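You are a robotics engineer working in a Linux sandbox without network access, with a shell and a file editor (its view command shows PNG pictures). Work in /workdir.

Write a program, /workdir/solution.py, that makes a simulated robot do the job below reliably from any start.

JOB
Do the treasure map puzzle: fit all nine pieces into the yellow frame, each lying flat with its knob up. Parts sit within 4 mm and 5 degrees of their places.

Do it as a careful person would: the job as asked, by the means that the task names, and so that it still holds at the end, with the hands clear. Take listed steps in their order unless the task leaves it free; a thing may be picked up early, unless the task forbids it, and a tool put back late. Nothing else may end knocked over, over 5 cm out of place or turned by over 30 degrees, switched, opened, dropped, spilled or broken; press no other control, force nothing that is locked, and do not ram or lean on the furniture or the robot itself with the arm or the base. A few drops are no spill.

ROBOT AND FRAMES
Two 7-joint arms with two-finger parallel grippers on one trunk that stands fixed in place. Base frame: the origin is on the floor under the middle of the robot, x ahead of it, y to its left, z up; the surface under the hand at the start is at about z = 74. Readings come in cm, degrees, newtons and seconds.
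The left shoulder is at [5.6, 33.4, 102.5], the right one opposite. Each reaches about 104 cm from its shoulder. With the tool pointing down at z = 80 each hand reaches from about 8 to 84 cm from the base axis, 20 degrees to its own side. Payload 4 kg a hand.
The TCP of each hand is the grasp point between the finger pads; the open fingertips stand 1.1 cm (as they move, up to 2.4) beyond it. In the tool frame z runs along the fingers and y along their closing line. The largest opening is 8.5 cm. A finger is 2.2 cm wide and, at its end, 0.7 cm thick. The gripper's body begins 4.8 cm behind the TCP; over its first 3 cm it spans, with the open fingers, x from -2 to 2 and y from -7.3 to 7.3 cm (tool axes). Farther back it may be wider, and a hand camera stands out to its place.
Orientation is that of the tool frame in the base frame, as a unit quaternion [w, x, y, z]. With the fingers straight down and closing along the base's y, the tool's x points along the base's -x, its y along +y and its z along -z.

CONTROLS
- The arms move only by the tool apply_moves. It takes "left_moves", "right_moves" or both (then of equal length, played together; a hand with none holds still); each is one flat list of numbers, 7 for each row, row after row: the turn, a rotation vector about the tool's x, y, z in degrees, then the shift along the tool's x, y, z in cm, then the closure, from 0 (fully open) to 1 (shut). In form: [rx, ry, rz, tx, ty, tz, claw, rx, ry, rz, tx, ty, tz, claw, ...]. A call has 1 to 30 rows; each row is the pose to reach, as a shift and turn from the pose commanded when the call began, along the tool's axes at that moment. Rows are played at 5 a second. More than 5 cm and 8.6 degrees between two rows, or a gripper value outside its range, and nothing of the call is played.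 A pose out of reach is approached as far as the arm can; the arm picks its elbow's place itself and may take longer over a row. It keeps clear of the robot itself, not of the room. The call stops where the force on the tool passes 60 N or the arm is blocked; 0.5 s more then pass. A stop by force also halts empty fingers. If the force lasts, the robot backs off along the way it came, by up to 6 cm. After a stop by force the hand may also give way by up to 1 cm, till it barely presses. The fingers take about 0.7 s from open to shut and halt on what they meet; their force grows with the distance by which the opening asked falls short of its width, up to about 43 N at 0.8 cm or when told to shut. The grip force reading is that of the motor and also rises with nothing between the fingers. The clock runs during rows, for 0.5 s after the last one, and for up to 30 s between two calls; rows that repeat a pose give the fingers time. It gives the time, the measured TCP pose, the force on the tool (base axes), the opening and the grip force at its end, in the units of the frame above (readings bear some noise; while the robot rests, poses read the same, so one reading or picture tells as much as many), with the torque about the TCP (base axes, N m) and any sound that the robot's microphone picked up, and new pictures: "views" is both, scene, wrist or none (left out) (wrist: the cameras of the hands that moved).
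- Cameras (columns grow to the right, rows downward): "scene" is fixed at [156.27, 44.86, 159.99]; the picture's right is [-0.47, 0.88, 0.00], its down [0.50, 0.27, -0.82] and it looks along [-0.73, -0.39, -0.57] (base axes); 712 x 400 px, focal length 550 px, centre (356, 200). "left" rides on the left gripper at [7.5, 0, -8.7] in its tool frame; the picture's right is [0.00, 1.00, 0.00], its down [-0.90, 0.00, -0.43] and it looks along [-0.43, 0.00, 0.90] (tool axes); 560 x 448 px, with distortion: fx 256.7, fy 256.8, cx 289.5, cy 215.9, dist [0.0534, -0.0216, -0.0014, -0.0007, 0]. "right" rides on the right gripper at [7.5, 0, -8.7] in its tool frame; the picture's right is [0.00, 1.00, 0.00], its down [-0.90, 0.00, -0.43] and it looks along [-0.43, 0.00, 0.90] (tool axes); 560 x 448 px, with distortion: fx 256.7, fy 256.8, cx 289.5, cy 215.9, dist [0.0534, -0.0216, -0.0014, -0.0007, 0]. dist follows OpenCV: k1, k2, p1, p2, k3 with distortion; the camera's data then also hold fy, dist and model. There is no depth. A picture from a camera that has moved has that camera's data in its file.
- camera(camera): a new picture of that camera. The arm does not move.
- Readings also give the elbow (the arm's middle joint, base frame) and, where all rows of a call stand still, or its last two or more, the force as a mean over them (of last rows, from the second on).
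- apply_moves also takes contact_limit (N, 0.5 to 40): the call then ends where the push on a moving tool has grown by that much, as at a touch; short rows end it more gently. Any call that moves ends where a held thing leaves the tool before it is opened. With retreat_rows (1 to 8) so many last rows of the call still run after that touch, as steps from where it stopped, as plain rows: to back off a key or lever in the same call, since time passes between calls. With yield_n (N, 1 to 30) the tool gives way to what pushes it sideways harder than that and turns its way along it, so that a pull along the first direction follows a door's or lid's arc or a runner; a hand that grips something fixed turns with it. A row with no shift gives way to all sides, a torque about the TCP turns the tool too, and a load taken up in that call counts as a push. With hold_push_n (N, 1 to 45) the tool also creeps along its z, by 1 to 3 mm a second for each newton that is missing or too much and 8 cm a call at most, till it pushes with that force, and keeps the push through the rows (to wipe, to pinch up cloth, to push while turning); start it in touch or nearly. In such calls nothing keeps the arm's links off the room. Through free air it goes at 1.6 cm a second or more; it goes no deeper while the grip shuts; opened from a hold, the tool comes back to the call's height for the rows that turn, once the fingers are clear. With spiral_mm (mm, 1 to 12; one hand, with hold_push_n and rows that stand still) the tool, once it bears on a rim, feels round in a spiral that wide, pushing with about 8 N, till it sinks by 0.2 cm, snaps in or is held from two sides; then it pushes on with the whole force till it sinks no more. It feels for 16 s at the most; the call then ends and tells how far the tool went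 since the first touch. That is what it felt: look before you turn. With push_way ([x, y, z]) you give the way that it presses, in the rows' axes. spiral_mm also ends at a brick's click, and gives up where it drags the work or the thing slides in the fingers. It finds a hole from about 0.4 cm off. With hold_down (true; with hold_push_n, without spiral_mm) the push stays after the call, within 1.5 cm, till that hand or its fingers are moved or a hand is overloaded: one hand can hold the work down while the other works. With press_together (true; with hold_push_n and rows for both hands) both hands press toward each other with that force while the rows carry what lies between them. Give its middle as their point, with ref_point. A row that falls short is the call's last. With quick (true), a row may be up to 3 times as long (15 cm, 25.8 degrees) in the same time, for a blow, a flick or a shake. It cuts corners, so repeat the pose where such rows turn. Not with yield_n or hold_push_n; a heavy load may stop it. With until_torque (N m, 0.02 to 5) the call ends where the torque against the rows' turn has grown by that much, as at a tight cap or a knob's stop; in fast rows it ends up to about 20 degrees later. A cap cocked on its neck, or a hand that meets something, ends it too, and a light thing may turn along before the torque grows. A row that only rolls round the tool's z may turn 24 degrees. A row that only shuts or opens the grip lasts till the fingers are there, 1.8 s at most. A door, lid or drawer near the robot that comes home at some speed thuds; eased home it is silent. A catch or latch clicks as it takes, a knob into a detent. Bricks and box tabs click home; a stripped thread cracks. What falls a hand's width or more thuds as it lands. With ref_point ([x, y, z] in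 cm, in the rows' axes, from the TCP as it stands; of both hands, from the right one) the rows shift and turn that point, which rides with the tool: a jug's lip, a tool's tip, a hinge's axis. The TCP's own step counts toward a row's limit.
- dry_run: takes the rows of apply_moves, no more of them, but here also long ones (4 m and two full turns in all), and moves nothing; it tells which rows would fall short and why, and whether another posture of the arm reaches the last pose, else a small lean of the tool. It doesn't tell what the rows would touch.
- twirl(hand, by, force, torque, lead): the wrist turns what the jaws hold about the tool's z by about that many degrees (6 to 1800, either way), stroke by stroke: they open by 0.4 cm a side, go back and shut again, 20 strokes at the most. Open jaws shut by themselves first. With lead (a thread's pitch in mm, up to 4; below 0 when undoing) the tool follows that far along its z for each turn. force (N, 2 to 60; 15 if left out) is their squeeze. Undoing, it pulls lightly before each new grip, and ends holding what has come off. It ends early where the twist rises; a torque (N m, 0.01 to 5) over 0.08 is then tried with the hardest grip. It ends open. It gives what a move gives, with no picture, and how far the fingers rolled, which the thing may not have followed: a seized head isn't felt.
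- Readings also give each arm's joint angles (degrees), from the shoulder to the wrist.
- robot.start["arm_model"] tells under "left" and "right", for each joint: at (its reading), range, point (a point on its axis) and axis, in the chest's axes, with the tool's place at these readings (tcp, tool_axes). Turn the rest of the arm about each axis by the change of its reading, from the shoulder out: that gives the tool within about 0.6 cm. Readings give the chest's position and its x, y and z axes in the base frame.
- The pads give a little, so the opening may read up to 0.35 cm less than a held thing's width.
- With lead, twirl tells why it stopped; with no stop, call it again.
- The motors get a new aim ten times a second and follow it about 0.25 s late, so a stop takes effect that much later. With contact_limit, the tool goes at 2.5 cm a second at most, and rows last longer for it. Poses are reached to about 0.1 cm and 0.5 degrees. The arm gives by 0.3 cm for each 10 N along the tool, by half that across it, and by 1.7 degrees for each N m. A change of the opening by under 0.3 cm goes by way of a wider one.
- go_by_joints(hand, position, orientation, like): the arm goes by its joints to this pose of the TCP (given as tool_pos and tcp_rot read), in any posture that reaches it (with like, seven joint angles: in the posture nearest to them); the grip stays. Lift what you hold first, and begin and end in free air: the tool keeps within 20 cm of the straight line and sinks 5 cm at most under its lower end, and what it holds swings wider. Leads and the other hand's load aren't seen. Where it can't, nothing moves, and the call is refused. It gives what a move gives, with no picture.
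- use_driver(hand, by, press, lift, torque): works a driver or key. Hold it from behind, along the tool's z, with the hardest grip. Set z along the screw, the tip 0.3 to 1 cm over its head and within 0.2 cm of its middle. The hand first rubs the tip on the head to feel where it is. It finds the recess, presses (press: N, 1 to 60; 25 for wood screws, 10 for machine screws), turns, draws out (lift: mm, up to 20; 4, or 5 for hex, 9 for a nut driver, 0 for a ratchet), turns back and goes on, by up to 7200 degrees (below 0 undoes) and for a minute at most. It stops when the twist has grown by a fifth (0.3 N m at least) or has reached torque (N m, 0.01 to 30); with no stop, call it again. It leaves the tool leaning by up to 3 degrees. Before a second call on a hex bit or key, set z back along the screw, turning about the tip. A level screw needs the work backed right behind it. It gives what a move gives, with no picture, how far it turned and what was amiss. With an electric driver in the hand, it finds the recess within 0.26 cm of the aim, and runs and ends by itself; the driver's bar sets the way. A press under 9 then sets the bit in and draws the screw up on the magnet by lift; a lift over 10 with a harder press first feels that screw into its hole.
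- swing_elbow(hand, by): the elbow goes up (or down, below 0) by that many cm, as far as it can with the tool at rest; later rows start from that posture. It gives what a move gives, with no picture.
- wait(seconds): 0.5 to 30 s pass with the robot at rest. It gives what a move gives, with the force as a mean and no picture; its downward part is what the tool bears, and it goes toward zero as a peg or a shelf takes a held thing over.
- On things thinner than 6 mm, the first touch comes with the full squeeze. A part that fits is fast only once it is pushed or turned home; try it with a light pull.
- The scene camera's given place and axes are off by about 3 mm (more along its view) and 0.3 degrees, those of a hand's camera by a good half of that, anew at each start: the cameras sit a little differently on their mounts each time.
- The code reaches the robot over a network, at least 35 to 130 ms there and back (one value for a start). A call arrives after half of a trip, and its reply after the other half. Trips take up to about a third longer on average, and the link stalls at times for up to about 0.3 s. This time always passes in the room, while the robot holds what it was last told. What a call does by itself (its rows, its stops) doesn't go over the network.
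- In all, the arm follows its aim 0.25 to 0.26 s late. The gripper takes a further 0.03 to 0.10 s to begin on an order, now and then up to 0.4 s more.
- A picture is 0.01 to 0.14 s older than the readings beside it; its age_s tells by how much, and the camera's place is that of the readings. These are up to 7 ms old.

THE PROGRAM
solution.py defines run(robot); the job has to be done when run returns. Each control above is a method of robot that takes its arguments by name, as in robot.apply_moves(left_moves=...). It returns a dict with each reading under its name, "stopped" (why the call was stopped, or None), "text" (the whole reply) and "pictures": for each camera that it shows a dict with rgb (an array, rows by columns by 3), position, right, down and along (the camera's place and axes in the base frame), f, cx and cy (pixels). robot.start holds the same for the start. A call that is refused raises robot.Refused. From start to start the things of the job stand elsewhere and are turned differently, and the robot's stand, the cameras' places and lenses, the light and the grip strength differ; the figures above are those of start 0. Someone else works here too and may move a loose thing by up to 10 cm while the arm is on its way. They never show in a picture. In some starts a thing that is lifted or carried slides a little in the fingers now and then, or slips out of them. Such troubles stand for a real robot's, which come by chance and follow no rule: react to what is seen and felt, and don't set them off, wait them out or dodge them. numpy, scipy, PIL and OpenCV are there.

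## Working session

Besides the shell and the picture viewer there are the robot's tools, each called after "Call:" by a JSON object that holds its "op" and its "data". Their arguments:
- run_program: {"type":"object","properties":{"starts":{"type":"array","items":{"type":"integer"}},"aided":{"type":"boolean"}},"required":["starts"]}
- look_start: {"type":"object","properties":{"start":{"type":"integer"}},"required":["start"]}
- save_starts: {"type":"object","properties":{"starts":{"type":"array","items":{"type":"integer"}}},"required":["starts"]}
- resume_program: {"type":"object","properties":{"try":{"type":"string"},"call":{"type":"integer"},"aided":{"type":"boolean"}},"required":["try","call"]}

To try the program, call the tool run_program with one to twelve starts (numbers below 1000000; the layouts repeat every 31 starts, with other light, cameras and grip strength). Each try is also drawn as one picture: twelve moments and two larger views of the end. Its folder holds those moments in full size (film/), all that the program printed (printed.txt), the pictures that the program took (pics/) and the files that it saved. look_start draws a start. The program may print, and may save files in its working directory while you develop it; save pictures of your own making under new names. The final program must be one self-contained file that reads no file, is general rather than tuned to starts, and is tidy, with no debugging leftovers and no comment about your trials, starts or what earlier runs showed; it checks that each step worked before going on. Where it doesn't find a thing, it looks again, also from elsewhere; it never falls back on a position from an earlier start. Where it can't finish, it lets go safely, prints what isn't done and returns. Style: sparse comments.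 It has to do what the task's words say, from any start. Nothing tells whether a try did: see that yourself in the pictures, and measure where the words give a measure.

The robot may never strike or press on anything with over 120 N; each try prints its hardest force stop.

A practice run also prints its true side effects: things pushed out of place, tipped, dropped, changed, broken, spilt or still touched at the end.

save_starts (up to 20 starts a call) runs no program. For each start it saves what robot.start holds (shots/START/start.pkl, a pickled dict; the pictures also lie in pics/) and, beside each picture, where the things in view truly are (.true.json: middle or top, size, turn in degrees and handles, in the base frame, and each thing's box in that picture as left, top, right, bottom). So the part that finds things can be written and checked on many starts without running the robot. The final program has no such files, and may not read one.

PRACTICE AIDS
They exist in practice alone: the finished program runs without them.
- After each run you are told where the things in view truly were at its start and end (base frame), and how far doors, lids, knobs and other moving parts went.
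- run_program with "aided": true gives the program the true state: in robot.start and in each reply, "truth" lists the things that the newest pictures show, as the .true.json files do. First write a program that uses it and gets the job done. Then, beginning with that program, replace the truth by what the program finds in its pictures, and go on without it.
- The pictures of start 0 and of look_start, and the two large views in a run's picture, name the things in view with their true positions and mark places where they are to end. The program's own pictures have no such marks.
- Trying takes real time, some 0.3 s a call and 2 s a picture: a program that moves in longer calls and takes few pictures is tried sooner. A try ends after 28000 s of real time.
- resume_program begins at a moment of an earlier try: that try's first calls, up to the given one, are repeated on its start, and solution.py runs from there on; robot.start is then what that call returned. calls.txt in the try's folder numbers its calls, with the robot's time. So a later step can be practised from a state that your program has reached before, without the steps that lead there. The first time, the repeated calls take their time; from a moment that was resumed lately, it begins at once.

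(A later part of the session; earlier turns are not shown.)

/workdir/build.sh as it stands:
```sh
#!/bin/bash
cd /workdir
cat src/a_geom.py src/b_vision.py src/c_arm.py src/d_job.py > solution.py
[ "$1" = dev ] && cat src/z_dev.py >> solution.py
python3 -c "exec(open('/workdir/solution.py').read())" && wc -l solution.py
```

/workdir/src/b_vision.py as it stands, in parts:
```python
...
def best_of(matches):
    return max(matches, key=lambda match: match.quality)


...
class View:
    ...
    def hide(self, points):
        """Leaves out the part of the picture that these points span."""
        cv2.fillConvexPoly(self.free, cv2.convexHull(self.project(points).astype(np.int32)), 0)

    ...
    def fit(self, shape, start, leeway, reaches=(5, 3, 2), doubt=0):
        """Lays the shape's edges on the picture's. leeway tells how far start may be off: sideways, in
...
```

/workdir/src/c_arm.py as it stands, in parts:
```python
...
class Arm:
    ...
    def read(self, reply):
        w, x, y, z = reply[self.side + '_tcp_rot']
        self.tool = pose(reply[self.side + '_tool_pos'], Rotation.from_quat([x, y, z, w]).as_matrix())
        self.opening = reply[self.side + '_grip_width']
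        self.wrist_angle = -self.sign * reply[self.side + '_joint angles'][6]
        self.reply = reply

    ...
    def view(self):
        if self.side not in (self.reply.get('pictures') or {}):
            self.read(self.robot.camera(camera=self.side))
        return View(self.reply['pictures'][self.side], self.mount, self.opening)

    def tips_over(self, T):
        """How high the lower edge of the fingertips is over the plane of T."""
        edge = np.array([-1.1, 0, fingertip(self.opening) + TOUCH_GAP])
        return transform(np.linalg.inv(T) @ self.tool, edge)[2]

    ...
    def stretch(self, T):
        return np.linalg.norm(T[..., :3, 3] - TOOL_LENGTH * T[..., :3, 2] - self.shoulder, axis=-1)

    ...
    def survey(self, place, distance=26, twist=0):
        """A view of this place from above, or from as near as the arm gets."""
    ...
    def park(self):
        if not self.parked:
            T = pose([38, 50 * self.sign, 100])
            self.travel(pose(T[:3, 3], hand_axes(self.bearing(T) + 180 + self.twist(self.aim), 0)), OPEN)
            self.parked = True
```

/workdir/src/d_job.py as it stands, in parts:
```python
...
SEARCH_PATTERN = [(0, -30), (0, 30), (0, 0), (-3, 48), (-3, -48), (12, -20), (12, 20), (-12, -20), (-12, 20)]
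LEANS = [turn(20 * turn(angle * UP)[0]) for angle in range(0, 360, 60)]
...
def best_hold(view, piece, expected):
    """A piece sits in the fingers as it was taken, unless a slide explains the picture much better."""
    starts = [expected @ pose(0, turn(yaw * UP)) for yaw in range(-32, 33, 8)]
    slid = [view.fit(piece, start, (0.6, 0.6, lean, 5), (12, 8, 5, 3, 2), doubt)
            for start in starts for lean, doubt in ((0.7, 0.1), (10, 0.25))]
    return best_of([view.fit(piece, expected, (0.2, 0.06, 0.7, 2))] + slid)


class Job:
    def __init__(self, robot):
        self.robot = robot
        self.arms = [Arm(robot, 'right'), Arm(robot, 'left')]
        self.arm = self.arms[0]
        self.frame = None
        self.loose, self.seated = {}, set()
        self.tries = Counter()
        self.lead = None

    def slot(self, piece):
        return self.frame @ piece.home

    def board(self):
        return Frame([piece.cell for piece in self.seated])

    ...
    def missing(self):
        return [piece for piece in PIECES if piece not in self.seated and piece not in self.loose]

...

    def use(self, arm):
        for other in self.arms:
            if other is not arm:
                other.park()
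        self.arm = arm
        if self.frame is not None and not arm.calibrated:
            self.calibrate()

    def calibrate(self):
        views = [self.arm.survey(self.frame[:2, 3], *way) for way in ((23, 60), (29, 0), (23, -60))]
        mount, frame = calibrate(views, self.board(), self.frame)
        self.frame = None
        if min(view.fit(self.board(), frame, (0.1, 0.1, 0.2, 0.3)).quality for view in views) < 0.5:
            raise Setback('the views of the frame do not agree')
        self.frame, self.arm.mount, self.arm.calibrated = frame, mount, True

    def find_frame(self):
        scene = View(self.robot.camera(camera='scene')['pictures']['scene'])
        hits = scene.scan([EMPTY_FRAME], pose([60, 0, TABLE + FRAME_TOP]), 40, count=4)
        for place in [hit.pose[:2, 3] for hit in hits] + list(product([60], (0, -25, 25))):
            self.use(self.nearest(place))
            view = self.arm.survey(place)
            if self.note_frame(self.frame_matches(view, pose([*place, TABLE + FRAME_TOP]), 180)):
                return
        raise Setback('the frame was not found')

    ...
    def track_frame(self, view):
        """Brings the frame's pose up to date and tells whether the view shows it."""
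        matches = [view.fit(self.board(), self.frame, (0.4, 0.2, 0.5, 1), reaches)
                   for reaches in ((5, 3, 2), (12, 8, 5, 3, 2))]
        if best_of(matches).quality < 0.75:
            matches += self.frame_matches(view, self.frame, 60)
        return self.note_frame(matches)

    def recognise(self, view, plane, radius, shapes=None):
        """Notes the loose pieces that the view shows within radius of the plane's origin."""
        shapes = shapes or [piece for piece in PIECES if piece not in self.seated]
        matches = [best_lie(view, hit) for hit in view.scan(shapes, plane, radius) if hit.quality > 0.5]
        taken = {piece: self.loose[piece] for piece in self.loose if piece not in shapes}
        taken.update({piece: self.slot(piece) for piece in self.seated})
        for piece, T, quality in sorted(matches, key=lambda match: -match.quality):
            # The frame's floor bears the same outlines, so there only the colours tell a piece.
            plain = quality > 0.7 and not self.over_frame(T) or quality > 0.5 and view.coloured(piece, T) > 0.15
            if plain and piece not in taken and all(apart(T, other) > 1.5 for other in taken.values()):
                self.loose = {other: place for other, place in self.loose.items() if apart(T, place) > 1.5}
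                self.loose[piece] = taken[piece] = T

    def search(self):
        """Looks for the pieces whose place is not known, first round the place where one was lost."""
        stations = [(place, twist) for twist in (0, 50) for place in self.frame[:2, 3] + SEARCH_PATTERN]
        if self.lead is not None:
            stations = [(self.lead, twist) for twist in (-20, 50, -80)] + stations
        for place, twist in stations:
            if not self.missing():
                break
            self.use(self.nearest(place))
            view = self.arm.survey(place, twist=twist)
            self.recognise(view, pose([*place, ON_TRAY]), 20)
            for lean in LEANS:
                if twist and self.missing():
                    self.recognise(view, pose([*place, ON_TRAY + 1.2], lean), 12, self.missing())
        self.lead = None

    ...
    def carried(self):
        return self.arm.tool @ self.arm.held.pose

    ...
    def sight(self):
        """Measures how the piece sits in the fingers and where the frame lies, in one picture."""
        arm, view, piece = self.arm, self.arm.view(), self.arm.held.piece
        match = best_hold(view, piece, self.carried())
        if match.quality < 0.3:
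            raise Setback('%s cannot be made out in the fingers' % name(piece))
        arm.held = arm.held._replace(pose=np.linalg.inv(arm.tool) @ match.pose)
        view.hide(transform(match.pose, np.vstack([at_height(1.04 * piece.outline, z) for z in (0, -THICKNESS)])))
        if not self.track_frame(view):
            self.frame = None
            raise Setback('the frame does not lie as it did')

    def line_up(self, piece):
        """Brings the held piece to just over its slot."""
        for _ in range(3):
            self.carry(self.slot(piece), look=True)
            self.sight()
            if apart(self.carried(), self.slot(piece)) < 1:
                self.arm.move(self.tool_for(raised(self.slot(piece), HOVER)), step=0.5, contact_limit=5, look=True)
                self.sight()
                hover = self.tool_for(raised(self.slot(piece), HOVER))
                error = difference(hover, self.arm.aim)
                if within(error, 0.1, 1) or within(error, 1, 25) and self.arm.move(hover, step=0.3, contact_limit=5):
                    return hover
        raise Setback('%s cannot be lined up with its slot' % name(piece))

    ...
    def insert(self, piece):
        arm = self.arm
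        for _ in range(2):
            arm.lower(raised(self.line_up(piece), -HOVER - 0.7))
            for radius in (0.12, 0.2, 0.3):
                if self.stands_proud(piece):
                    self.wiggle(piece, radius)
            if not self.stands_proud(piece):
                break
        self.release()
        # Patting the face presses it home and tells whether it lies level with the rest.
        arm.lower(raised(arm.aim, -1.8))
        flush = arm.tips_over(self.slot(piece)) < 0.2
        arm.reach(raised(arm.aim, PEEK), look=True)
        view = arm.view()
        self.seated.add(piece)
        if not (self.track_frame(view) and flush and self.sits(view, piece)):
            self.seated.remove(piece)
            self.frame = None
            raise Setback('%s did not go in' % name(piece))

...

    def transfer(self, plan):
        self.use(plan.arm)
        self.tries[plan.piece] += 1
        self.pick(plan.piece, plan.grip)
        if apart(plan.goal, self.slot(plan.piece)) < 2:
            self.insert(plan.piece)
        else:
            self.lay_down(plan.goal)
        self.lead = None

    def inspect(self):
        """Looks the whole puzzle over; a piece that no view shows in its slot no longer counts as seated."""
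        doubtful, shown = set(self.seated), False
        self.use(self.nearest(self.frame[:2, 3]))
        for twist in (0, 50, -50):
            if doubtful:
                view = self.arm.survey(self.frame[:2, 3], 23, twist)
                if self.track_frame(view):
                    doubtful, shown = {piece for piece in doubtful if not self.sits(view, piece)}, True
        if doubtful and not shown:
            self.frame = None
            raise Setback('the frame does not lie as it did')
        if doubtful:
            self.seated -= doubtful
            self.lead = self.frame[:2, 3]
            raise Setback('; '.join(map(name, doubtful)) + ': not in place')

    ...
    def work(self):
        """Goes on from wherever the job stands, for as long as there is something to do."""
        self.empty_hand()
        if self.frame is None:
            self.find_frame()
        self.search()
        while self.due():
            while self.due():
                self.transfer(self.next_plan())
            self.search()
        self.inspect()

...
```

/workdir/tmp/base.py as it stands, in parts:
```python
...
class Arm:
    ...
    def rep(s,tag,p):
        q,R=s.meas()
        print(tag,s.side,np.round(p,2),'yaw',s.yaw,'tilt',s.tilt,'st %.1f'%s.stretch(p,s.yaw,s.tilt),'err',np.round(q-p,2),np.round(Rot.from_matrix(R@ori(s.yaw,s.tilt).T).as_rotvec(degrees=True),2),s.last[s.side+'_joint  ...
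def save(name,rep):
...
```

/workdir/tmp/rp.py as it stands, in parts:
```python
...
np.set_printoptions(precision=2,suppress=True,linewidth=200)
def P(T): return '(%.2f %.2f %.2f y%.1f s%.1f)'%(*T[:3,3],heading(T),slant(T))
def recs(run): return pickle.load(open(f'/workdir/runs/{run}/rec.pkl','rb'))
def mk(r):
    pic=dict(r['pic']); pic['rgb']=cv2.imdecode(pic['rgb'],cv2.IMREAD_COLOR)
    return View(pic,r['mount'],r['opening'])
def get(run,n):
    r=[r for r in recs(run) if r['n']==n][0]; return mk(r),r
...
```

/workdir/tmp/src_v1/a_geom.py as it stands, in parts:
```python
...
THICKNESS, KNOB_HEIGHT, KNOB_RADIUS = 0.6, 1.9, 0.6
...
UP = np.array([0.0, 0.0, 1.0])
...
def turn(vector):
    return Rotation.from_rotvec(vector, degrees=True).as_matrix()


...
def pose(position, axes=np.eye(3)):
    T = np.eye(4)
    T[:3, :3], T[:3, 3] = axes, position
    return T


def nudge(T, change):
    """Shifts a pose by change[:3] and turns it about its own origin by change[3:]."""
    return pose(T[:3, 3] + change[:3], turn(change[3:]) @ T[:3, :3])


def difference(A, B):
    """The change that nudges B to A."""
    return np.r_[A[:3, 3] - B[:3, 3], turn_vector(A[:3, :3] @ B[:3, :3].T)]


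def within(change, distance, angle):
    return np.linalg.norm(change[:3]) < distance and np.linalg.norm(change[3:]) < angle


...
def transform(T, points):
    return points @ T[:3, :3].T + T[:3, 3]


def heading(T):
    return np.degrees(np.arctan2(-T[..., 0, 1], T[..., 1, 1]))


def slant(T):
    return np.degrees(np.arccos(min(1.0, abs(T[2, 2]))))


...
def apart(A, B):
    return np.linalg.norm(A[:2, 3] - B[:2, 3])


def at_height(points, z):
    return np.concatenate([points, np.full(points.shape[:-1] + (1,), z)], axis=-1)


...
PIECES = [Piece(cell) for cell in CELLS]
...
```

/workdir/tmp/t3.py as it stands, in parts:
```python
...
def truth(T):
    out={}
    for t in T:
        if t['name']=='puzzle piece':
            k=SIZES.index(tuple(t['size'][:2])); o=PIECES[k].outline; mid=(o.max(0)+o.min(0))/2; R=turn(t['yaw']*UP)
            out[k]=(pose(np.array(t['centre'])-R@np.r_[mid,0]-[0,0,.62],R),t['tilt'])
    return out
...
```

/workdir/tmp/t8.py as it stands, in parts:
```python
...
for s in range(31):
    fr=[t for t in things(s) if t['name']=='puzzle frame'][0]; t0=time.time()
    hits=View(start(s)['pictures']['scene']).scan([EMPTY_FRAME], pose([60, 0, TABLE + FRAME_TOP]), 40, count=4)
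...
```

```bash
cd /workdir && python3 - <<'EOF'
def sub(path, old, new):
    s=open(path).read(); assert s.count(old)==1,(path,old,s.count(old)); open(path,'w').write(s.replace(old,new))
D='src/d_job.py'
sub(D,'''    def use(self, arm):
        for other in self.arms:
            if other is not arm:
                other.park()
        self.arm = arm
        if self.frame is not None and not arm.calibrated:
            self.calibrate()
''','''    def use(self, arm):
        if arm is not self.arm or not arm.calibrated:
            self.arms[1 - self.arms.index(arm)].park()
        self.arm = arm
        if self.frame is not None and not arm.calibrated:
            self.calibrate()
''') if 0 else None
sub(D,'''        self.frame = None
        if min(view.fit''','''        if min(view.fit''')
sub(D,'''    def find_frame(self):
        scene =''','''    def find_frame(self):
        if self.frame is not None and self.track_frame(self.arm.survey(self.frame[:2, 3])):
            return
        self.frame = None
        scene =''')
sub(D,'''        stations = [(place, twist) for twist in (0, 50) for place in self.frame[:2, 3] + SEARCH_PATTERN]
        if self.lead is not None:
            stations = [(self.lead, twist) for twist in (-20, 50, -80)] + stations
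        for place, twist in stations:
''','''        stations = [(self.lead, twist, LEANS) for twist in (0, 60, -60) if self.lead is not None]
        for twist, leans in ((0, []), (50, LEANS)):
            stations += [(place, twist, leans) for place in self.frame[:2, 3] + SEARCH_PATTERN]
        for place, twist, leans in stations:
''')
sub(D,'''            for lean in LEANS:
                if twist and self.missing():''','''            for lean in leans:
                if self.missing():''')
sub(D,'''        if not self.track_frame(view):
            self.frame = None
''','''        if not self.track_frame(view):
''')
sub(D,'''            self.seated.remove(piece)
            self.frame = None
''','''            self.seated.remove(piece)
''')
sub(D,'''        if doubtful and not shown:
            self.frame = None
''','''        if doubtful and not shown:
''')
sub(D,'''        if self.frame is None:
            self.find_frame()
        self.search()
''','''        self.find_frame()
        self.search()
''')
EOF
cat > src/z_dev.py <<'EOF'


# ---- development logging (not part of the final program) ----
import pickle as _pk, time as _time, traceback as _tb
np.set_printoptions(precision=2, suppress=True, linewidth=200)
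_SIZES=[(7.1,4.8),(6.4,5.6),(7.4,4.5),(6.3,6.6),(7.9,4.7),(6.5,6.7),(7.3,4.9),(5.9,6.0),(7.5,5.0)]
_S={'n':0,'truth':{},'t':0,'rec':[],'frame':None,'log':[],'wig':[]}
def _k(p): return PIECES.index(p) if p in PIECES else 'F'
def _p(T): return '(%.2f %.2f %.2f y%.1f s%.1f)'%(*T[:3,3],heading(T),slant(T))
def _log(*a): _S['log'].append(' '.join(map(str,('[%d %.0fs]'%(_S['n'],_S['t']),)+a)))
_print=print
def print(*a): _log('PRINT',*a); _print('[%d]'%_S['n'],*a)
def _tr(piece):
    t=_S['truth'].get(_k(piece)); return 'TRUE'+_p(t[0])+' tilt %s'%t[1] if t else ''
class _Robot:
    def __init__(s,r): s._r=r; s.start=r.start; s.Refused=r.Refused
    def __getattr__(s,m):
        def call(**kw):
            rep=getattr(s._r,m)(**kw); _S['n']+=1; _S['t']=rep.get('time',_S['t'])
            for t in rep.get('truth') or []:
                if t['name']=='puzzle piece' and tuple(t['size'][:2]) in _SIZES:
                    k=_SIZES.index(tuple(t['size'][:2])); o=PIECES[k].outline; R=turn(t['yaw']*UP)
                    _S['truth'][k]=(pose(np.array(t['centre'])-R@np.r_[(o.max(0)+o.min(0))/2,0]-[0,0,.63],R),t['tilt'])
                if t['name']=='puzzle frame': _S['truth']['F']=(pose([*t['centre'][:2],75.4],turn(t['yaw']*UP)),t['tilt'])
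            st=rep.get('stopped')
            if st and 'as much as was asked' not in st: _log('STOP',st)
            extra=[l for l in rep.get('text','').split('\n') if 'sound' in l or 'hear' in l or 'thud' in l]
            if extra: _log('SOUND',extra)
            return rep
        return call
def _wrap(cls,m,before=None,after=None):
    f=getattr(cls,m)
    def g(self,*a,**k):
        if before: before(self,*a,**k)
        r=f(self,*a,**k)
        if after: after(self,r,*a,**k)
        return r
    setattr(cls,m,g)
_FITS=[]
_wrap(View,'fit',after=lambda v,r,*a,**k:_FITS.append(r))
def _clear(*a,**k): _FITS.clear()
def _view(arm,v):
    _S['view']=v; j=_S['job']
    _S['rec'].append(dict(n=_S['n'],side=arm.side,mount=arm.mount,opening=arm.opening,tool=arm.tool,truth=dict(_S['truth']),
        held=arm.held and (_k(arm.held.piece),arm.held.pose),frame=j.frame,seated=[_k(p) for p in j.seated],loose={_k(p):T for p,T in j.loose.items()},
        pic={**arm.reply['pictures'][arm.side],'rgb':cv2.imencode('.png',arm.reply['pictures'][arm.side]['rgb'])[1]},by=[f.name for f in _tb.extract_stack() if f.name not in('g','_view','survey')][-1],fits=[]))
_wrap(Arm,'view',after=_view)
def _note(v,r,*a,**k):
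    if v is _S.get('view') and r.quality>.4: _S['rec'][-1]['fits'].append((_k(r.shape),r.pose,r.quality))
_wrap(View,'fit',after=_note)
_wrap(Job,'note_frame',after=lambda j,r,ms:_log('   frame',r,'q',' '.join('%.2f'%m.quality for m in ms),_p(best_of(ms).pose),_tr(None)))
_wrap(Job,'calibrate',after=lambda j,r:_log('mount',j.arm.side,difference(j.arm.mount,np.eye(4)),'q',' '.join('%.2f'%m.quality for m in _FITS[-3:])))
def _rec0(j,*a,**k): _clear(); _S['loose']=dict(j.loose)
def _rec1(j,r,view,plane,radius,*a):
    top=sorted(map(best_of,zip(_FITS[::2],_FITS[1::2])),key=lambda m:-m.quality)[:7 if radius>15 else 2]
    _log('recognise r',radius,plane[:3,3],' '.join('%s:%.2f'%(_k(m.shape),m.quality) for m in top))
    for p,T in j.loose.items():
        if _S['loose'].get(p) is not T: _log('     ',_k(p),_p(T),_tr(p))
_wrap(Job,'recognise',_rec0,_rec1)
_wrap(Job,'transfer',lambda j,plan:_log('== PIECE',_k(plan.piece),plan.arm.side,'cost %.1f'%plan.cost,'tilt %.0f'%slant(plan.grip),'twist %.0f %.0f'%(plan.arm.twist(j.loose[plan.piece]@plan.grip),plan.arm.twist(plan.goal@plan.grip)),'stretch %.0f %.0f'%(plan.arm.stretch(j.loose[plan.piece]@plan.grip),plan.arm.stretch(plan.goal@plan.grip)),'goal',_p(plan.goal)))
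def _low(a,r,*x,**k):
    j=_S['job']; s='   lower touched %s tips %.2f F %s'%(r,a.tips_over(np.eye(4)),a.reply[a.side+'_contact_force'])
    if a.held and j.frame is not None: s+=' err %s'%difference(a.tool@a.held.pose,j.slot(a.held.piece))
    _log(s)
_wrap(Arm,'lower',after=_low)
_wrap(Job,'wiggle',after=lambda j,r,p,rad:(_S['wig'].append(rad),_log('   WIGGLE',rad,difference(j.carried(),j.slot(p)))))
_wrap(Job,'pick',after=lambda j,r,p,g:_log('   picked w %.2f'%j.arm.opening,_p(j.arm.held.origin),'grip err',difference(j.arm.tool,j.arm.held.origin@g),'j',j.arm.reply[j.arm.side+'_joint angles']))
def _s0(j): _clear(); _S['h']=j.arm.held.pose
def _s1(j,r):
    a=j.arm; d=difference(j.carried(),a.tool@_S['h'])
    _log('   sight' if within(d,.25,2) else '   sight SLID','q firm %.2f level %.2f tilt %.2f'%(_FITS[18].quality,best_of(_FITS[:18:2]).quality,best_of(_FITS[1:18:2]).quality),'moved',d,'to slot',difference(j.carried(),j.slot(a.held.piece)),_p(j.carried()),_tr(a.held.piece))
_wrap(Job,'sight',_s0,_s1)
_wrap(Job,'sits',after=lambda j,r,v,p:_log('   sits',_k(p),r,'q %.2f'%_FITS[-1].quality,difference(_FITS[-1].pose,j.slot(p))[[0,1,2,5]],_p(_FITS[-1].pose),_tr(p)))
_wrap(Job,'work',lambda j:_S.update(job=j))
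def _mv(a,r,*g,**k):
    if not r and 'contact_limit' not in k: _log('   move fell short',difference(a.tool,g[-1]),'stretch %.1f twist %.0f'%(a.stretch(g[-1]),a.twist(g[-1])),a.reply[a.side+'_joint angles'])
_wrap(Arm,'move',after=_mv)
_run=run
def run(robot):
    t0=_time.time()
    try: _run(_Robot(robot))
    except Exception: print(_tb.format_exc())
    T=_S['truth']
    if 'F' in T:
        E=np.array([np.r_[difference(T[k][0],T['F'][0]@PIECES[k].home),T[k][1]] for k in range(9) if k in T])
        print('worst of',len(E),'xy %.2f z %.2f yaw %.1f tilt %.0f'%(np.hypot(E[:,0],E[:,1]).max(),abs(E[:,2]).max(),abs(E[:,5]).max(),E[:,6].max()))
    print('sim %.0f real %.0f cpu %.0f'%(_S['t'],_time.time()-t0,_time.process_time()),'wiggles',dict(Counter(_S['wig'])),'slid',sum('SLID' in l for l in _S['log']))
    _pk.dump(_S['rec'],open('rec.pkl','wb')); open('log.txt','w').write('\n'.join(_S['log'])+'\n')
EOF
./build.sh dev
cd tmp && cat > u5.py <<'EOF'
from rp import *
class R: 
    start=pickle.load(open('/workdir/shots/0/start.pkl','rb'))
Q={}
for run in sys.argv[1:]:
    for r in recs(run):
        if r['by'] not in ('sight','insert'): continue
        v=mk(r); j=Job(R); j.frame=r['frame']; j.seated={PIECES[k] for k in r['seated']}
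        if r['held']:
            k=r['held'][0]; t=time.time(); E=r['tool']@r['held'][1]; m=best_hold(v,PIECES[k],E); Q.setdefault('t hold',[]).append(time.time()-t)
            Q.setdefault('q hold',[]).append(m.quality)
            if not within(difference(m.pose,E),.25,2): print(run,r['n'],'slid',difference(m.pose,E),round(m.quality,2),P(m.pose),P(r['truth'][k][0]),r['truth'][k][1])
            v.hide(transform(m.pose, np.vstack([at_height(1.04 * PIECES[k].outline, z) for z in (0, -THICKNESS)])))
        t=time.time(); ok=j.track_frame(v); Q.setdefault('t frame',[]).append(time.time()-t); F=j.frame
        Q.setdefault('q frame',[]).append(v.fit(j.board(),F,(.4,.2,.5,1)).quality)
        for name_,d in (('shift1',[1,0,0,0,0,0]),('shift2',[0,2,0,0,0,0]),('shift5',[4,3,0,0,0,8]),('shift9',[-6,7,0,0,0,-20])):
            j.frame=nudge(F,np.array(d,float)); ok=j.track_frame(v)
            Q.setdefault(name_,[]).append(0 if not ok else 1 if apart(j.frame,F)<.15 else -1)
for k,q in Q.items(): print(k,len(q),Counter(q) if 'shift' in k else np.percentile(q,[0,5,25,50,75,95,100]))
EOF
python3 u5.py 008_start26 008_start0
```

```text
970 solution.py
008_start26 22 slid [ -0.05  -0.07   0.18   0.04  -0.01 -12.4 ] 0.75 (70.72 -11.74 79.16 y-107.8 s0.1) (70.77 -11.75 79.07 y-107.0 s0.0) 1
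008_start26 100 slid [ 0.14 -0.09 -0.41 -0.   -0.01 -4.83] 0.73 (75.00 -18.17 78.59 y-100.7 s0.1) (75.00 -18.05 78.57 y-101.0 s0.0) 1
008_start26 150 slid [-0.23 -0.04 -0.65  0.02  0.01  5.51] 0.64 (70.36 -17.46 78.40 y-89.4 s0.1) (70.50 -17.41 78.47 y-90.0 s0.0) 2
008_start0 70 slid [-0.17  0.15 -0.26 -0.05  0.02 -0.39] 0.7 (72.89 -9.71 78.63 y7.0 s0.3) (73.02 -9.96 78.57 y7.0 s0.0) 0
008_start0 84 slid [ 0.11 -0.01  0.    0.02  0.02 -4.3 ] 0.66 (60.55 -11.04 79.10 y2.8 s0.1) (60.57 -10.85 79.07 y3.0 s0.0) 0
008_start0 113 slid [-0.03  0.28 -0.06  0.   -0.01 -0.03] 0.68 (71.80 -0.22 78.98 y6.7 s0.3) (71.83 -0.46 79.07 y7.0 s0.0) 0
008_start0 134 slid [-0.22  0.16 -0.   -0.01 -0.   -0.37] 0.79 (66.28 -9.92 79.19 y6.4 s0.2) (66.32 -10.16 79.17 y7.0 s0.0) 0
t hold 37 [0.19 0.2  0.2  0.22 0.24 0.27 0.33]
q hold 37 [0.64 0.65 0.72 0.77 0.81 0.86 0.88]
t frame 55 [0.04 0.04 0.05 0.06 0.07 0.48 0.63]
q frame 55 [0.66 0.74 0.79 0.83 0.87 0.92 0.95]
shift1 55 Counter({1: 53, 0: 2})
shift2 55 Counter({1: 52, 0: 2, -1: 1})
shift5 55 Counter({1: 51, 0: 4})
shift9 55 Counter({1: 52, 0: 3})
```

```bash
cd /workdir && ./build.sh dev
```

```text
970 solution.py
```

Call:
{"op": "run_program", "data": {"starts": [1,2,3,4,9,19], "aided": true}}

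```text
start 1: the program ran to its end; ended at 549 s after 172 calls; force stops 0; side effects: none; picture: runs/009_start1/film.png
truly, at the start (base frame, cm): puzzle frame middle [65.3, 0.6, 74.7], turned 2.0 degrees; puzzle piece middle [56.8, -13.6, 75.3], turned 24.0 degrees; puzzle piece middle [71.1, 18.3, 76.0], turned -13.0 degrees; puzzle piece middle [61.7, 19.5, 76.0], turned 89.0 degrees; puzzle piece middle [60.5, -43.6, 76.0], turned 141.0 degrees; puzzle piece middle [70.4, -43.4, 76.0], turned -115.0 degrees; puzzle piece middle [71.6, 29.4, 76.0], turned 49.0 degrees; puzzle piece middle [65.3, -22.9, 76.0], turned 177.0 degrees; puzzle piece middle [67.1, 39.6, 76.0], turned 149.0 degrees; puzzle piece middle [62.2, 29.9, 76.0], turned -151.0 degrees; spare puzzle tray middle [65.6, -32.5, 74.7], turned -88.0 degrees; puzzle tray middle [66.8, 29.6, 74.7], turned -91.0 degrees
truly, at the end (base frame, cm): puzzle frame middle [65.3, 0.6, 74.7], turned 2.0 degrees; puzzle piece middle [59.8, -4.2, 75.9], turned 2.0 degrees; puzzle piece middle [65.3, -3.6, 75.9], turned 2.0 degrees; puzzle piece middle [71.0, -3.9, 75.9], turned 1.0 degrees; puzzle piece middle [59.3, 0.4, 75.9], turned 2.0 degrees; puzzle piece middle [65.3, 0.3, 75.9], turned 2.0 degrees; puzzle piece middle [71.4, 0.5, 75.9], turned 2.0 degrees; puzzle piece middle [59.6, 5.0, 75.9], turned 2.0 degrees; puzzle piece middle [65.1, 4.6, 75.9], turned 2.0 degrees; puzzle piece middle [70.6, 5.2, 75.9], turned 2.0 degrees; spare puzzle tray middle [65.6, -32.5, 74.7], turned -88.0 degrees; puzzle tray middle [66.8, 29.6, 74.7], turned -91.0 degrees
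truly, parts that move: game box lid turns from 0 (shut) to 150 (open) degrees: -0 at the start, -0 to -0 on the way, -0 at the end
[80] Setback: the piece of row 3, column 1 does not lie as it did
[85] Setback: the piece of row 3, column 1 does not lie as it did
[156] Setback: the piece of row 1, column 3 does not lie as it did
[172] All nine pieces are fitted.
[172] worst of 9 xy 0.14 z 0.05 yaw 1.0 tilt 0
[172] sim 549 real 557 cpu 71 wiggles {0.12: 3} slid 0

start 2: the program ran to its end; ended at 355 s after 133 calls; force stops 0; side effects: none; picture: runs/009_start2/film.png
truly, at the start (base frame, cm): puzzle frame middle [65.9, -16.4, 74.7], turned -177.0 degrees; puzzle piece middle [61.1, -54.3, 76.0], turned -13.0 degrees; puzzle piece middle [70.4, 4.9, 76.0], turned -127.0 degrees; puzzle piece middle [60.1, 5.2, 76.0], turned 88.0 degrees; puzzle piece middle [59.6, -42.8, 76.0], turned -112.0 degrees; puzzle piece middle [72.3, -48.1, 76.0], turned 100.0 degrees; puzzle piece middle [70.4, 14.8, 76.0], turned 48.0 degrees; puzzle piece middle [71.3, -37.5, 76.0], turned -65.0 degrees; puzzle piece middle [66.2, 25.2, 76.0], turned 148.0 degrees; puzzle piece middle [61.0, 15.6, 76.0], turned -152.0 degrees; puzzle tray middle [65.5, 15.1, 74.7], turned -92.0 degrees; spare puzzle tray middle [66.3, -46.7, 74.7], turned -90.0 degrees
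truly, at the end (base frame, cm): puzzle frame middle [66.0, -16.4, 74.7], turned -177.0 degrees; puzzle piece middle [71.4, -11.4, 75.9], turned -177.0 degrees; puzzle piece middle [65.9, -12.2, 75.9], turned -177.0 degrees; puzzle piece middle [60.2, -11.9, 75.9], turned -177.0 degrees; puzzle piece middle [72.1, -16.0, 75.9], turned -177.0 degrees; puzzle piece middle [66.0, -16.1, 75.9], turned -177.0 degrees; puzzle piece middle [60.0, -16.4, 75.9], turned -177.0 degrees; puzzle piece middle [71.8, -20.7, 75.9], turned -177.0 degrees; puzzle piece middle [66.2, -20.3, 75.9], turned -178.0 degrees; puzzle piece middle [60.7, -21.1, 75.9], turned -177.0 degrees; spare puzzle tray middle [66.3, -46.7, 74.7], turned -90.0 degrees
truly, parts that move: game box lid turns from 0 (shut) to 150 (open) degrees: -0 at the start, -0 to -0 on the way, -0 at the end
[40] Setback: the fingers did not come down beside the knob
[133] All nine pieces are fitted.
[133] worst of 9 xy 0.17 z 0.05 yaw 1.0 tilt 0
[133] sim 355 real 388 cpu 23 wiggles {0.12: 7} slid 2

start 3: the program ran to its end; ended at 361 s after 138 calls; force stops 0; side effects: none; picture: runs/009_start3/film.png
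truly, at the start (base frame, cm): puzzle frame middle [71.5, -8.9, 74.7], turned 1.0 degrees; puzzle piece middle [73.9, -48.3, 76.0], turned -13.0 degrees; puzzle piece middle [78.0, 15.1, 76.0], turned -120.0 degrees; puzzle piece middle [67.8, 14.0, 76.0], turned 95.0 degrees; puzzle piece middle [67.7, -31.5, 76.0], turned 88.0 degrees; puzzle piece middle [76.7, -35.0, 76.0], turned -82.0 degrees; puzzle piece middle [76.7, 24.9, 76.0], turned 55.0 degrees; puzzle piece middle [65.5, -40.1, 76.0], turned 79.0 degrees; puzzle piece middle [71.5, 35.4, 76.0], turned 36.0 degrees; puzzle piece middle [64.6, 24.2, 76.0], turned 93.0 degrees
truly, at the end (base frame, cm): puzzle frame middle [71.5, -8.9, 74.7], turned 1.0 degrees; puzzle piece middle [65.9, -13.6, 75.9], turned 1.0 degrees; puzzle piece middle [71.4, -13.1, 75.9], turned 0.0 degrees; puzzle piece middle [77.2, -13.6, 75.9], turned 0.0 degrees; puzzle piece middle [65.4, -9.0, 75.9], turned 1.0 degrees; puzzle piece middle [71.5, -9.2, 75.9], turned 1.0 degrees; puzzle piece middle [77.6, -9.1, 75.9], turned 1.0 degrees; puzzle piece middle [65.8, -4.4, 75.9], turned 1.0 degrees; puzzle piece middle [71.4, -5.0, 75.9], turned 0.0 degrees; puzzle piece middle [77.0, -4.4, 75.9], turned 1.0 degrees; spare puzzle tray middle [72.0, -37.3, 74.7], turned -93.0 degrees
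truly, parts that move: game box lid turns from 0 (shut) to 150 (open) degrees: -0 at the start, -0 to -0 on the way, -0 at the end
[138] All nine pieces are fitted.
[138] worst of 9 xy 0.15 z 0.05 yaw 1.0 tilt 0
[138] sim 361 real 354 cpu 22 wiggles {0.12: 4} slid 0

start 4: the program ran to its end; ended at 372 s after 141 calls; force stops 0; side effects: none; picture: runs/009_start4/film.png
truly, at the start (base frame, cm): puzzle frame middle [57.4, -22.0, 74.7], turned -90.0 degrees; puzzle piece middle [50.3, -46.9, 76.0], turned 12.0 degrees; puzzle piece middle [61.4, -2.7, 76.0], turned -122.0 degrees; puzzle piece middle [51.1, -3.4, 76.0], turned 93.0 degrees; puzzle piece middle [59.5, -61.0, 76.0], turned 134.0 degrees; puzzle piece middle [60.7, -52.1, 76.0], turned -180.0 degrees; puzzle piece middle [60.4, 7.2, 76.0], turned 53.0 degrees; puzzle piece middle [60.7, -41.0, 76.0], turned -65.0 degrees; puzzle piece middle [50.7, 18.1, 76.0], turned -167.0 degrees; puzzle piece middle [51.0, 7.0, 76.0], turned -147.0 degrees; puzzle tray middle [55.6, 7.0, 74.7], turned -87.0 degrees; spare puzzle tray middle [55.8, -50.2, 74.7], turned -90.0 degrees; sponge middle [77.0, 15.0, 75.6]
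truly, at the end (base frame, cm): puzzle frame middle [57.4, -22.1, 74.7], turned -90.0 degrees; puzzle piece middle [52.8, -16.5, 75.9], turned -90.0 degrees; puzzle piece middle [53.3, -22.1, 75.9], turned -90.0 degrees; puzzle piece middle [52.7, -27.7, 75.9], turned -90.0 degrees; puzzle piece middle [57.5, -16.1, 75.9], turned -89.0 degrees; puzzle piece middle [57.2, -22.1, 75.9], turned -90.0 degrees; puzzle piece middle [57.3, -28.2, 75.9], turned -90.0 degrees; puzzle piece middle [62.0, -16.5, 75.9], turned -89.0 degrees; puzzle piece middle [61.4, -22.0, 75.9], turned -90.0 degrees; puzzle piece middle [62.0, -27.6, 75.9], turned -90.0 degrees; spare puzzle tray middle [55.8, -50.2, 74.7], turned -90.0 degrees
truly, parts that move: game box lid turns from 0 (shut) to 150 (open) degrees: -0 at the start, -0 to -0 on the way, -0 at the end
[42] Setback: the right hand did not get where it should
[47] Setback: row 1 steps farther than a row can; nothing moved
[140] All nine pieces are fitted.
[140] worst of 9 xy 0.23 z 0.05 yaw 1.0 tilt 0
[140] sim 372 real 386 cpu 25 wiggles {0.12: 6} slid 0

start 9: the program ran to its end; ended at 369 s after 141 calls; force stops 0; side effects: none; picture: runs/009_start9/film.png
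truly, at the start (base frame, cm): puzzle frame middle [67.4, -7.0, 74.7], turned -90.0 degrees; puzzle piece middle [72.8, -36.9, 76.0], turned -164.0 degrees; puzzle piece middle [74.0, 10.1, 76.0], turned 2.0 degrees; puzzle piece middle [63.3, 16.7, 76.0], turned -81.0 degrees; puzzle piece middle [62.3, -28.0, 76.0], turned -28.0 degrees; puzzle piece middle [73.3, -44.7, 76.0], turned -6.0 degrees; puzzle piece middle [72.6, 20.9, 76.0], turned 91.0 degrees; puzzle piece middle [63.3, -40.7, 76.0], turned 65.0 degrees; puzzle piece middle [64.5, 40.9, 75.3], turned -38.0 degrees; puzzle piece middle [62.9, 29.8, 76.0], turned 165.0 degrees; puzzle tray middle [68.9, 22.0, 74.7], turned -87.0 degrees; spare puzzle tray middle [67.4, -37.3, 74.7], turned -88.0 degrees; sponge middle [87.0, 30.0, 75.6]
truly, at the end (base frame, cm): puzzle frame middle [67.4, -7.0, 74.7], turned -90.0 degrees; puzzle piece middle [62.9, -1.3, 75.9], turned -89.0 degrees; puzzle piece middle [63.2, -6.8, 75.9], turned -90.0 degrees; puzzle piece middle [62.7, -12.5, 75.9], turned -89.0 degrees; puzzle piece middle [67.4, -0.9, 75.9], turned -90.0 degrees; puzzle piece middle [67.1, -6.9, 75.9], turned -90.0 degrees; puzzle piece middle [67.2, -13.0, 75.9], turned -89.0 degrees; puzzle piece middle [72.0, -1.4, 75.9], turned -89.0 degrees; puzzle piece middle [71.4, -6.9, 75.9], turned -90.0 degrees; puzzle piece middle [72.0, -12.5, 75.9], turned -90.0 degrees; spare puzzle tray middle [67.4, -37.3, 74.7], turned -88.0 degrees
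truly, parts that move: game box lid turns from 0 (shut) to 150 (open) degrees: -0 at the start, -0 to -0 on the way, -0 at the end
[51] Setback: the piece of row 1, column 2 does not lie as it did
[141] All nine pieces are fitted.
[141] worst of 9 xy 0.12 z 0.05 yaw 1.0 tilt 0
[141] sim 369 real 381 cpu 23 wiggles {0.12: 2} slid 0

start 19: the program ran to its end; ended at 345 s after 136 calls; force stops 0; side effects: none; picture: runs/009_start19/film.png
truly, at the start (base frame, cm): puzzle frame middle [64.6, -15.4, 74.7], turned -95.0 degrees; puzzle piece middle [61.5, -53.9, 76.0], turned -123.0 degrees; puzzle piece middle [73.4, 4.0, 76.0], turned -127.0 degrees; puzzle piece middle [63.2, 10.1, 76.0], turned -114.0 degrees; puzzle piece middle [61.8, -39.4, 76.0], turned -174.0 degrees; puzzle piece middle [71.1, -47.2, 76.0], turned -180.0 degrees; puzzle piece middle [73.2, 13.9, 76.0], turned 48.0 degrees; puzzle piece middle [71.7, -39.0, 76.0], turned -94.0 degrees; puzzle piece middle [72.8, 24.7, 76.0], turned -176.0 degrees; puzzle piece middle [63.9, 24.1, 76.0], turned 111.0 degrees; puzzle tray middle [68.4, 14.1, 74.7], turned -92.0 degrees; spare puzzle tray middle [66.2, -45.3, 74.7], turned -90.0 degrees
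truly, at the end (base frame, cm): puzzle frame middle [64.6, -15.4, 74.7], turned -95.0 degrees; puzzle piece middle [60.7, -9.4, 75.9], turned -94.0 degrees; puzzle piece middle [60.5, -14.9, 75.9], turned -96.0 degrees; puzzle piece middle [59.4, -20.5, 75.9], turned -95.0 degrees; puzzle piece middle [65.3, -9.4, 75.9], turned -95.0 degrees; puzzle piece middle [64.4, -15.3, 75.9], turned -96.0 degrees; puzzle piece middle [63.8, -21.4, 75.9], turned -95.0 degrees; puzzle piece middle [69.7, -10.3, 75.9], turned -95.0 degrees; puzzle piece middle [68.6, -15.7, 75.9], turned -95.0 degrees; puzzle piece middle [68.7, -21.3, 75.9], turned -95.0 degrees; spare puzzle tray middle [66.2, -45.3, 74.7], turned -90.0 degrees
truly, parts that move: game box lid turns from 0 (shut) to 150 (open) degrees: -0 at the start, -0 to -0 on the way, -0 at the end
[136] All nine pieces are fitted.
[136] worst of 9 xy 0.23 z 0.05 yaw 1.0 tilt 0
[136] sim 345 real 358 cpu 20 wiggles {0.12: 3} slid 1
```

```bash
cd /workdir && show(){ awk -v a=$2 -v b=$3 '{n=substr($1,2)+0; if(n>=a&&n<=b)print}' runs/$1/log.txt | cut -c1-230; }; echo S1; show 009_start1 0 30 | grep -v frame | head -40; echo ...; show 009_start1 78 88 | grep -v 'r 12'; echo S2; show 009_start2 38 47 | grep -v 'r 12'; echo S4; show 009_start4 38 52 | grep -v 'r 12'
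```

```text
S1
[8 28s] mount right [-0.06  0.18  0.01 -0.07  0.17  0.03] q 0.91 0.94 0.92
[9 32s] recognise r 20 [ 65.2  -29.47  75.4 ] 6:0.95 3:0.92 4:0.86 2:0.51 8:0.50 5:0.48 5:0.47
[9 32s]       6 (65.75 -22.90 75.42 y176.9 s0.0) TRUE(65.64 -23.04 75.37 y177.0 s0.0) tilt 0
[9 32s]       3 (60.67 -43.84 75.48 y140.7 s0.0) TRUE(60.63 -43.72 75.37 y141.0 s0.0) tilt 0
[9 32s]       4 (70.61 -43.47 75.58 y-114.7 s0.0) TRUE(70.47 -43.45 75.37 y-115.0 s0.0) tilt 0
[14 51s] mount left [-0.08 -0.12  0.21 -0.2   0.08  0.02] q 0.93 0.94 0.91
[15 56s] recognise r 20 [65.2  30.53 75.4 ] 7:0.93 8:0.92 2:0.91 5:0.90 1:0.87 7:0.68 3:0.55
[15 56s]       7 (66.79 39.25 75.44 y149.3 s0.0) TRUE(66.84 39.22 75.37 y149.0 s0.0) tilt 0
[15 56s]       8 (61.75 29.52 75.30 y-150.5 s0.0) TRUE(61.85 29.61 75.37 y-151.0 s0.0) tilt 0
[15 56s]       2 (61.68 19.73 75.31 y89.6 s0.0) TRUE(61.81 19.91 75.37 y89.0 s0.0) tilt 0
[15 56s]       5 (71.66 29.44 75.42 y49.4 s0.0) TRUE(71.67 29.49 75.37 y49.0 s0.0) tilt 0
[15 56s]       1 (70.94 17.59 75.37 y-13.3 s0.0) TRUE(70.96 17.86 75.37 y-13.0 s0.0) tilt 0
[16 62s] recognise r 20 [65.2   0.53 75.4 ] 1:0.89 0:0.64 4:0.42 6:0.39 0:0.39 3:0.38 3:0.37
[16 62s]       1 (70.89 17.89 75.41 y-13.1 s0.0) TRUE(70.96 17.86 75.37 y-13.0 s0.0) tilt 0
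[16 62s]       0 (56.44 -13.70 75.10 y23.9 s0.0) TRUE(56.42 -13.80 74.67 y24.0 s0.0) tilt 0
[16 62s] == PIECE 4 right cost 2.1 tilt 20 twist -41 38 stretch 58 60 goal (65.16 0.33 75.32 y1.7 s0.0)
[18 75s] recognise r 1.6 [ 70.61 -43.47  75.58] 4:0.89
[18 75s]       4 (70.54 -43.37 75.64 y-114.7 s0.0) TRUE(70.47 -43.45 75.37 y-115.0 s0.0) tilt 0
[19 79s]    lower touched True tips 75.41 F [0.4, 0.2, 0.4]
[21 82s]    picked w 1.19 (70.50 -43.36 75.40 y-114.6 s0.0) grip err [-0.02 -0.   -0.03 -0.22 -0.29  0.35] j [9.7, 53.6, 21.6, 79.3, -4.1, 35.1, -44.9]
[23 88s]    sight q firm 0.75 level 0.68 tilt 0.57 moved [ 0.04  0.03  0.    0.01 -0.01  0.03] to slot [-0.14 -0.04  3.93 -0.03 -0.19  0.02] (65.13 0.38 79.25 y1.8 s0.2) TRUE(65.12 0.48 79.27 y2.0 s0.0) tilt 0
[24 90s]    sight q firm 0.73 level 0.66 tilt 0.50 moved [-0.   -0.01  0.    0.01  0.01  0.27] to slot [ 0.02 -0.02  1.06 -0.01 -0.16  0.12] (65.29 0.39 76.38 y1.9 s0.2) TRUE(65.32 0.48 76.37 y2.0 s0.0) tilt 0
[25 92s]    lower touched True tips 75.52 F [-0.7, 0.3, 0.4] err [ 0.02  0.   -0.   -0.05 -0.31  0.1 ]
[27 95s]    lower touched True tips 75.32 F [0.0, -0.7, 0.9]
[28 97s]    sits 4 True q 0.64 [ 0.01  0.04 -0.   -0.17] (65.28 0.44 75.32 y1.6 s0.0) TRUE(65.32 0.48 75.27 y1.0 s0.0) tilt 0
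[28 97s] == PIECE 3 right cost 1.0 tilt 20 twist -94 85 stretch 58 63 goal (59.01 0.43 75.32 y1.8 s0.0)
[30 105s] recognise r 1.6 [ 60.67 -43.84  75.48] 3:0.91 5:0.53
[30 105s]       3 (60.69 -43.67 75.48 y140.9 s0.0) TRUE(60.63 -43.72 75.37 y141.0 s0.0) tilt 0
...
[78 220s]    lower touched True tips 75.31 F [0.9, 0.3, 0.8]
[79 221s]    frame True q 0.85 0.85 (65.22 0.57 75.40 y1.8 s0.1) TRUE(65.30 0.60 75.40 y2.0 s0.0) tilt 0
[79 221s]    sits 7 True q 0.75 [ 0.08  0.01 -0.01 -0.22] (65.07 5.05 75.31 y1.5 s0.0) TRUE(65.22 5.06 75.27 y1.0 s0.0) tilt 0
[79 221s] == PIECE 0 left cost 0.0 tilt 20 twist 12 -18 stretch 59 55 goal (59.20 -4.27 75.32 y1.8 s0.0)
[80 224s] recognise r 1.6 [ 56.44 -13.7   75.1 ] 
[80 224s] PRINT Setback: the piece of row 3, column 1 does not lie as it did
[81 228s]    frame True q 0.95 0.94 (65.22 0.52 75.38 y1.8 s0.1) TRUE(65.30 0.60 75.40 y2.0 s0.0) tilt 0
[83 237s] recognise r 20 [ 56.44 -13.7   75.4 ] 6:0.92 2:0.49 6:0.43 8:0.40 2:0.37 8:0.37 0:0.32
[83 237s]       6 (65.82 -23.03 75.45 y176.9 s0.0) TRUE(65.64 -23.04 75.37 y177.0 s0.0) tilt 0
[84 242s] recognise r 20 [ 56.44 -13.7   75.4 ] 6:0.95 0:0.77 0:0.66 8:0.50 6:0.45 2:0.44 8:0.44
[84 242s]       6 (65.78 -22.99 75.48 y176.9 s0.0) TRUE(65.64 -23.04 75.37 y177.0 s0.0) tilt 0
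[84 242s]       0 (56.47 -13.70 74.65 y24.4 s6.8) TRUE(56.42 -13.80 74.67 y24.0 s0.0) tilt 0
[84 242s] == PIECE 0 right cost 2.2 tilt 20 twist -63 -92 stretch 53 63 goal (59.20 -4.32 75.32 y1.8 s0.0)
[85 250s] recognise r 1.6 [ 56.47 -13.7   74.65] 
[85 250s] PRINT Setback: the piece of row 3, column 1 does not lie as it did
[87 255s]    frame True q 0.94 0.94 (65.37 0.66 75.40 y1.8 s0.1) TRUE(65.30 0.60 75.40 y2.0 s0.0) tilt 0
[88 258s] recognise r 20 [ 56.47 -13.7   75.4 ] 6:0.93 2:0.47 8:0.44 2:0.41 6:0.41 0:0.38 8:0.36
[88 258s]       6 (65.84 -23.03 75.44 y176.9 s0.0) TRUE(65.64 -23.04 75.37 y177.0 s0.0) tilt 0
S2
[38 111s]    frame True q 0.89 0.89 (65.91 -16.31 75.42 y-176.8 s0.0) TRUE(65.90 -16.40 75.40 y-177.0 s0.0) tilt 0
[38 111s]    sits 3 True q 0.89 [-0.02 -0.01 -0.01 -0.8 ] (72.21 -16.00 75.31 y-177.6 s0.0) TRUE(72.28 -16.10 75.27 y-178.0 s0.0) tilt 0
[38 111s] == PIECE 1 right cost 0.2 tilt 20 twist 2 -37 stretch 64 56 goal (65.89 -11.64 75.32 y-176.8 s0.0)
[39 115s] recognise r 1.6 [70.1   4.99 75.39] 1:0.77 5:0.39
[39 115s]       1 (69.97 5.28 75.43 y-127.5 s0.0) TRUE(70.06 5.21 75.37 y-127.0 s0.0) tilt 0
[40 118s]    lower touched True tips 76.81 F [0.1, -0.5, -0.4]
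[40 118s] PRINT Setback: the fingers did not come down beside the knob
[42 123s]    frame True q 0.92 0.93 (65.94 -16.36 75.39 y-176.9 s0.1) TRUE(65.90 -16.40 75.40 y-177.0 s0.0) tilt 0
[44 132s] recognise r 20 [70.1   4.99 75.4 ] 2:0.95 5:0.90 1:0.87 8:0.84 6:0.50 5:0.42 6:0.40
[44 132s]       2 (60.15 5.46 75.29 y88.2 s0.0) TRUE(60.22 5.61 75.37 y88.0 s0.0) tilt 0
[44 132s]       5 (70.44 14.90 75.33 y48.0 s0.0) TRUE(70.47 14.89 75.37 y48.0 s0.0) tilt 0
[44 132s]       1 (67.13 6.64 75.37 y-127.1 s0.0) TRUE(67.16 6.71 75.37 y-128.0 s0.0) tilt 0
[44 132s]       8 (60.51 15.25 75.33 y-152.2 s0.0) TRUE(60.65 15.32 75.37 y-152.0 s0.0) tilt 0
[44 132s] == PIECE 1 left cost 1.4 tilt 20 twist 62 25 stretch 63 65 goal (65.93 -11.69 75.32 y-176.9 s0.0)
[45 138s] recognise r 1.6 [67.13  6.64 75.37] 1:0.72 5:0.38
[45 138s]       1 (67.13 6.55 75.44 y-127.8 s0.0) TRUE(67.16 6.71 75.37 y-128.0 s0.0) tilt 0
[46 142s]    lower touched True tips 75.41 F [0.5, 1.4, 0.1]
S4
[39 121s]    lower touched True tips 75.30 F [-0.2, -0.2, 0.7]
[40 122s]    frame True q 0.92 0.92 (57.39 -22.12 75.40 y-89.9 s0.0) TRUE(57.40 -22.00 75.40 y-90.0 s0.0) tilt 0
[40 122s]    sits 3 True q 0.89 [ 0.08 -0.14 -0.01 -0.22] (57.49 -15.93 75.31 y-90.2 s0.0) TRUE(57.51 -15.82 75.27 y-90.0 s0.0) tilt 0
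[40 122s] == PIECE 7 right cost 0.2 tilt 20 twist -51 64 stretch 62 54 goal (61.87 -22.02 75.32 y-89.9 s0.0)
[41 125s]    move fell short [  3.09 -15.64   4.09  -0.1    0.03  35.18] stretch 62.4 twist -51 [175.4, -67.7, 94.1, 96.7, 85.5, 73.2, -60.1]
[42 126s]    move fell short [  3.09 -15.64   4.1   -0.1    0.03  35.18] stretch 62.4 twist -51 [175.4, -67.7, 94.2, 96.6, 85.5, 73.2, -60.1]
[42 126s] PRINT Setback: the right hand did not get where it should
[43 130s]    frame True q 0.93 0.93 (57.38 -22.08 75.39 y-89.9 s0.1) TRUE(57.40 -22.00 75.40 y-90.0 s0.0) tilt 0
[45 137s] recognise r 20 [50.76 17.78 75.4 ] 7:0.92 5:0.91 8:0.90 7:0.72 6:0.57 8:0.44 6:0.42
[45 137s]       7 (50.88 17.72 75.44 y-166.8 s0.0) TRUE(50.78 17.65 75.37 y-167.0 s0.0) tilt 0
[45 137s]       5 (60.75 7.27 75.44 y53.2 s0.0) TRUE(60.47 7.29 75.37 y53.0 s0.0) tilt 0
[45 137s]       8 (50.87 6.64 75.31 y-146.9 s0.0) TRUE(50.67 6.69 75.37 y-147.0 s0.0) tilt 0
[45 137s] == PIECE 7 right cost 2.7 tilt 20 twist -25 89 stretch 59 58 goal (61.86 -21.99 75.32 y-89.9 s0.0)
[47 148s] PRINT Setback: row 1 steps farther than a row can; nothing moved
[48 151s]    frame True q 0.94 0.94 (57.38 -22.07 75.39 y-89.9 s0.1) TRUE(57.40 -22.00 75.40 y-90.0 s0.0) tilt 0
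[50 158s] recognise r 20 [50.88 17.72 75.4 ] 5:0.91 7:0.90 8:0.89 7:0.72 6:0.56 8:0.45 1:0.44
[50 158s]       5 (60.73 7.27 75.46 y53.2 s0.0) TRUE(60.47 7.29 75.37 y53.0 s0.0) tilt 0
[50 158s]       7 (50.87 17.71 75.43 y-166.8 s0.0) TRUE(50.78 17.65 75.37 y-167.0 s0.0) tilt 0
[50 158s]       8 (50.86 6.65 75.35 y-146.8 s0.0) TRUE(50.67 6.69 75.37 y-147.0 s0.0) tilt 0
[50 158s] == PIECE 7 left cost 1.1 tilt 25 twist -84 20 stretch 48 66 goal (61.86 -21.98 75.32 y-89.9 s0.0)
[51 164s] recognise r 1.6 [50.87 17.71 75.43] 7:0.88 7:0.56
[51 164s]       7 (50.81 17.77 75.53 y-167.0 s0.0) TRUE(50.78 17.65 75.37 y-167.0 s0.0) tilt 0
[52 168s]    lower touched True tips 75.42 F [-0.1, 0.0, 0.7]
```

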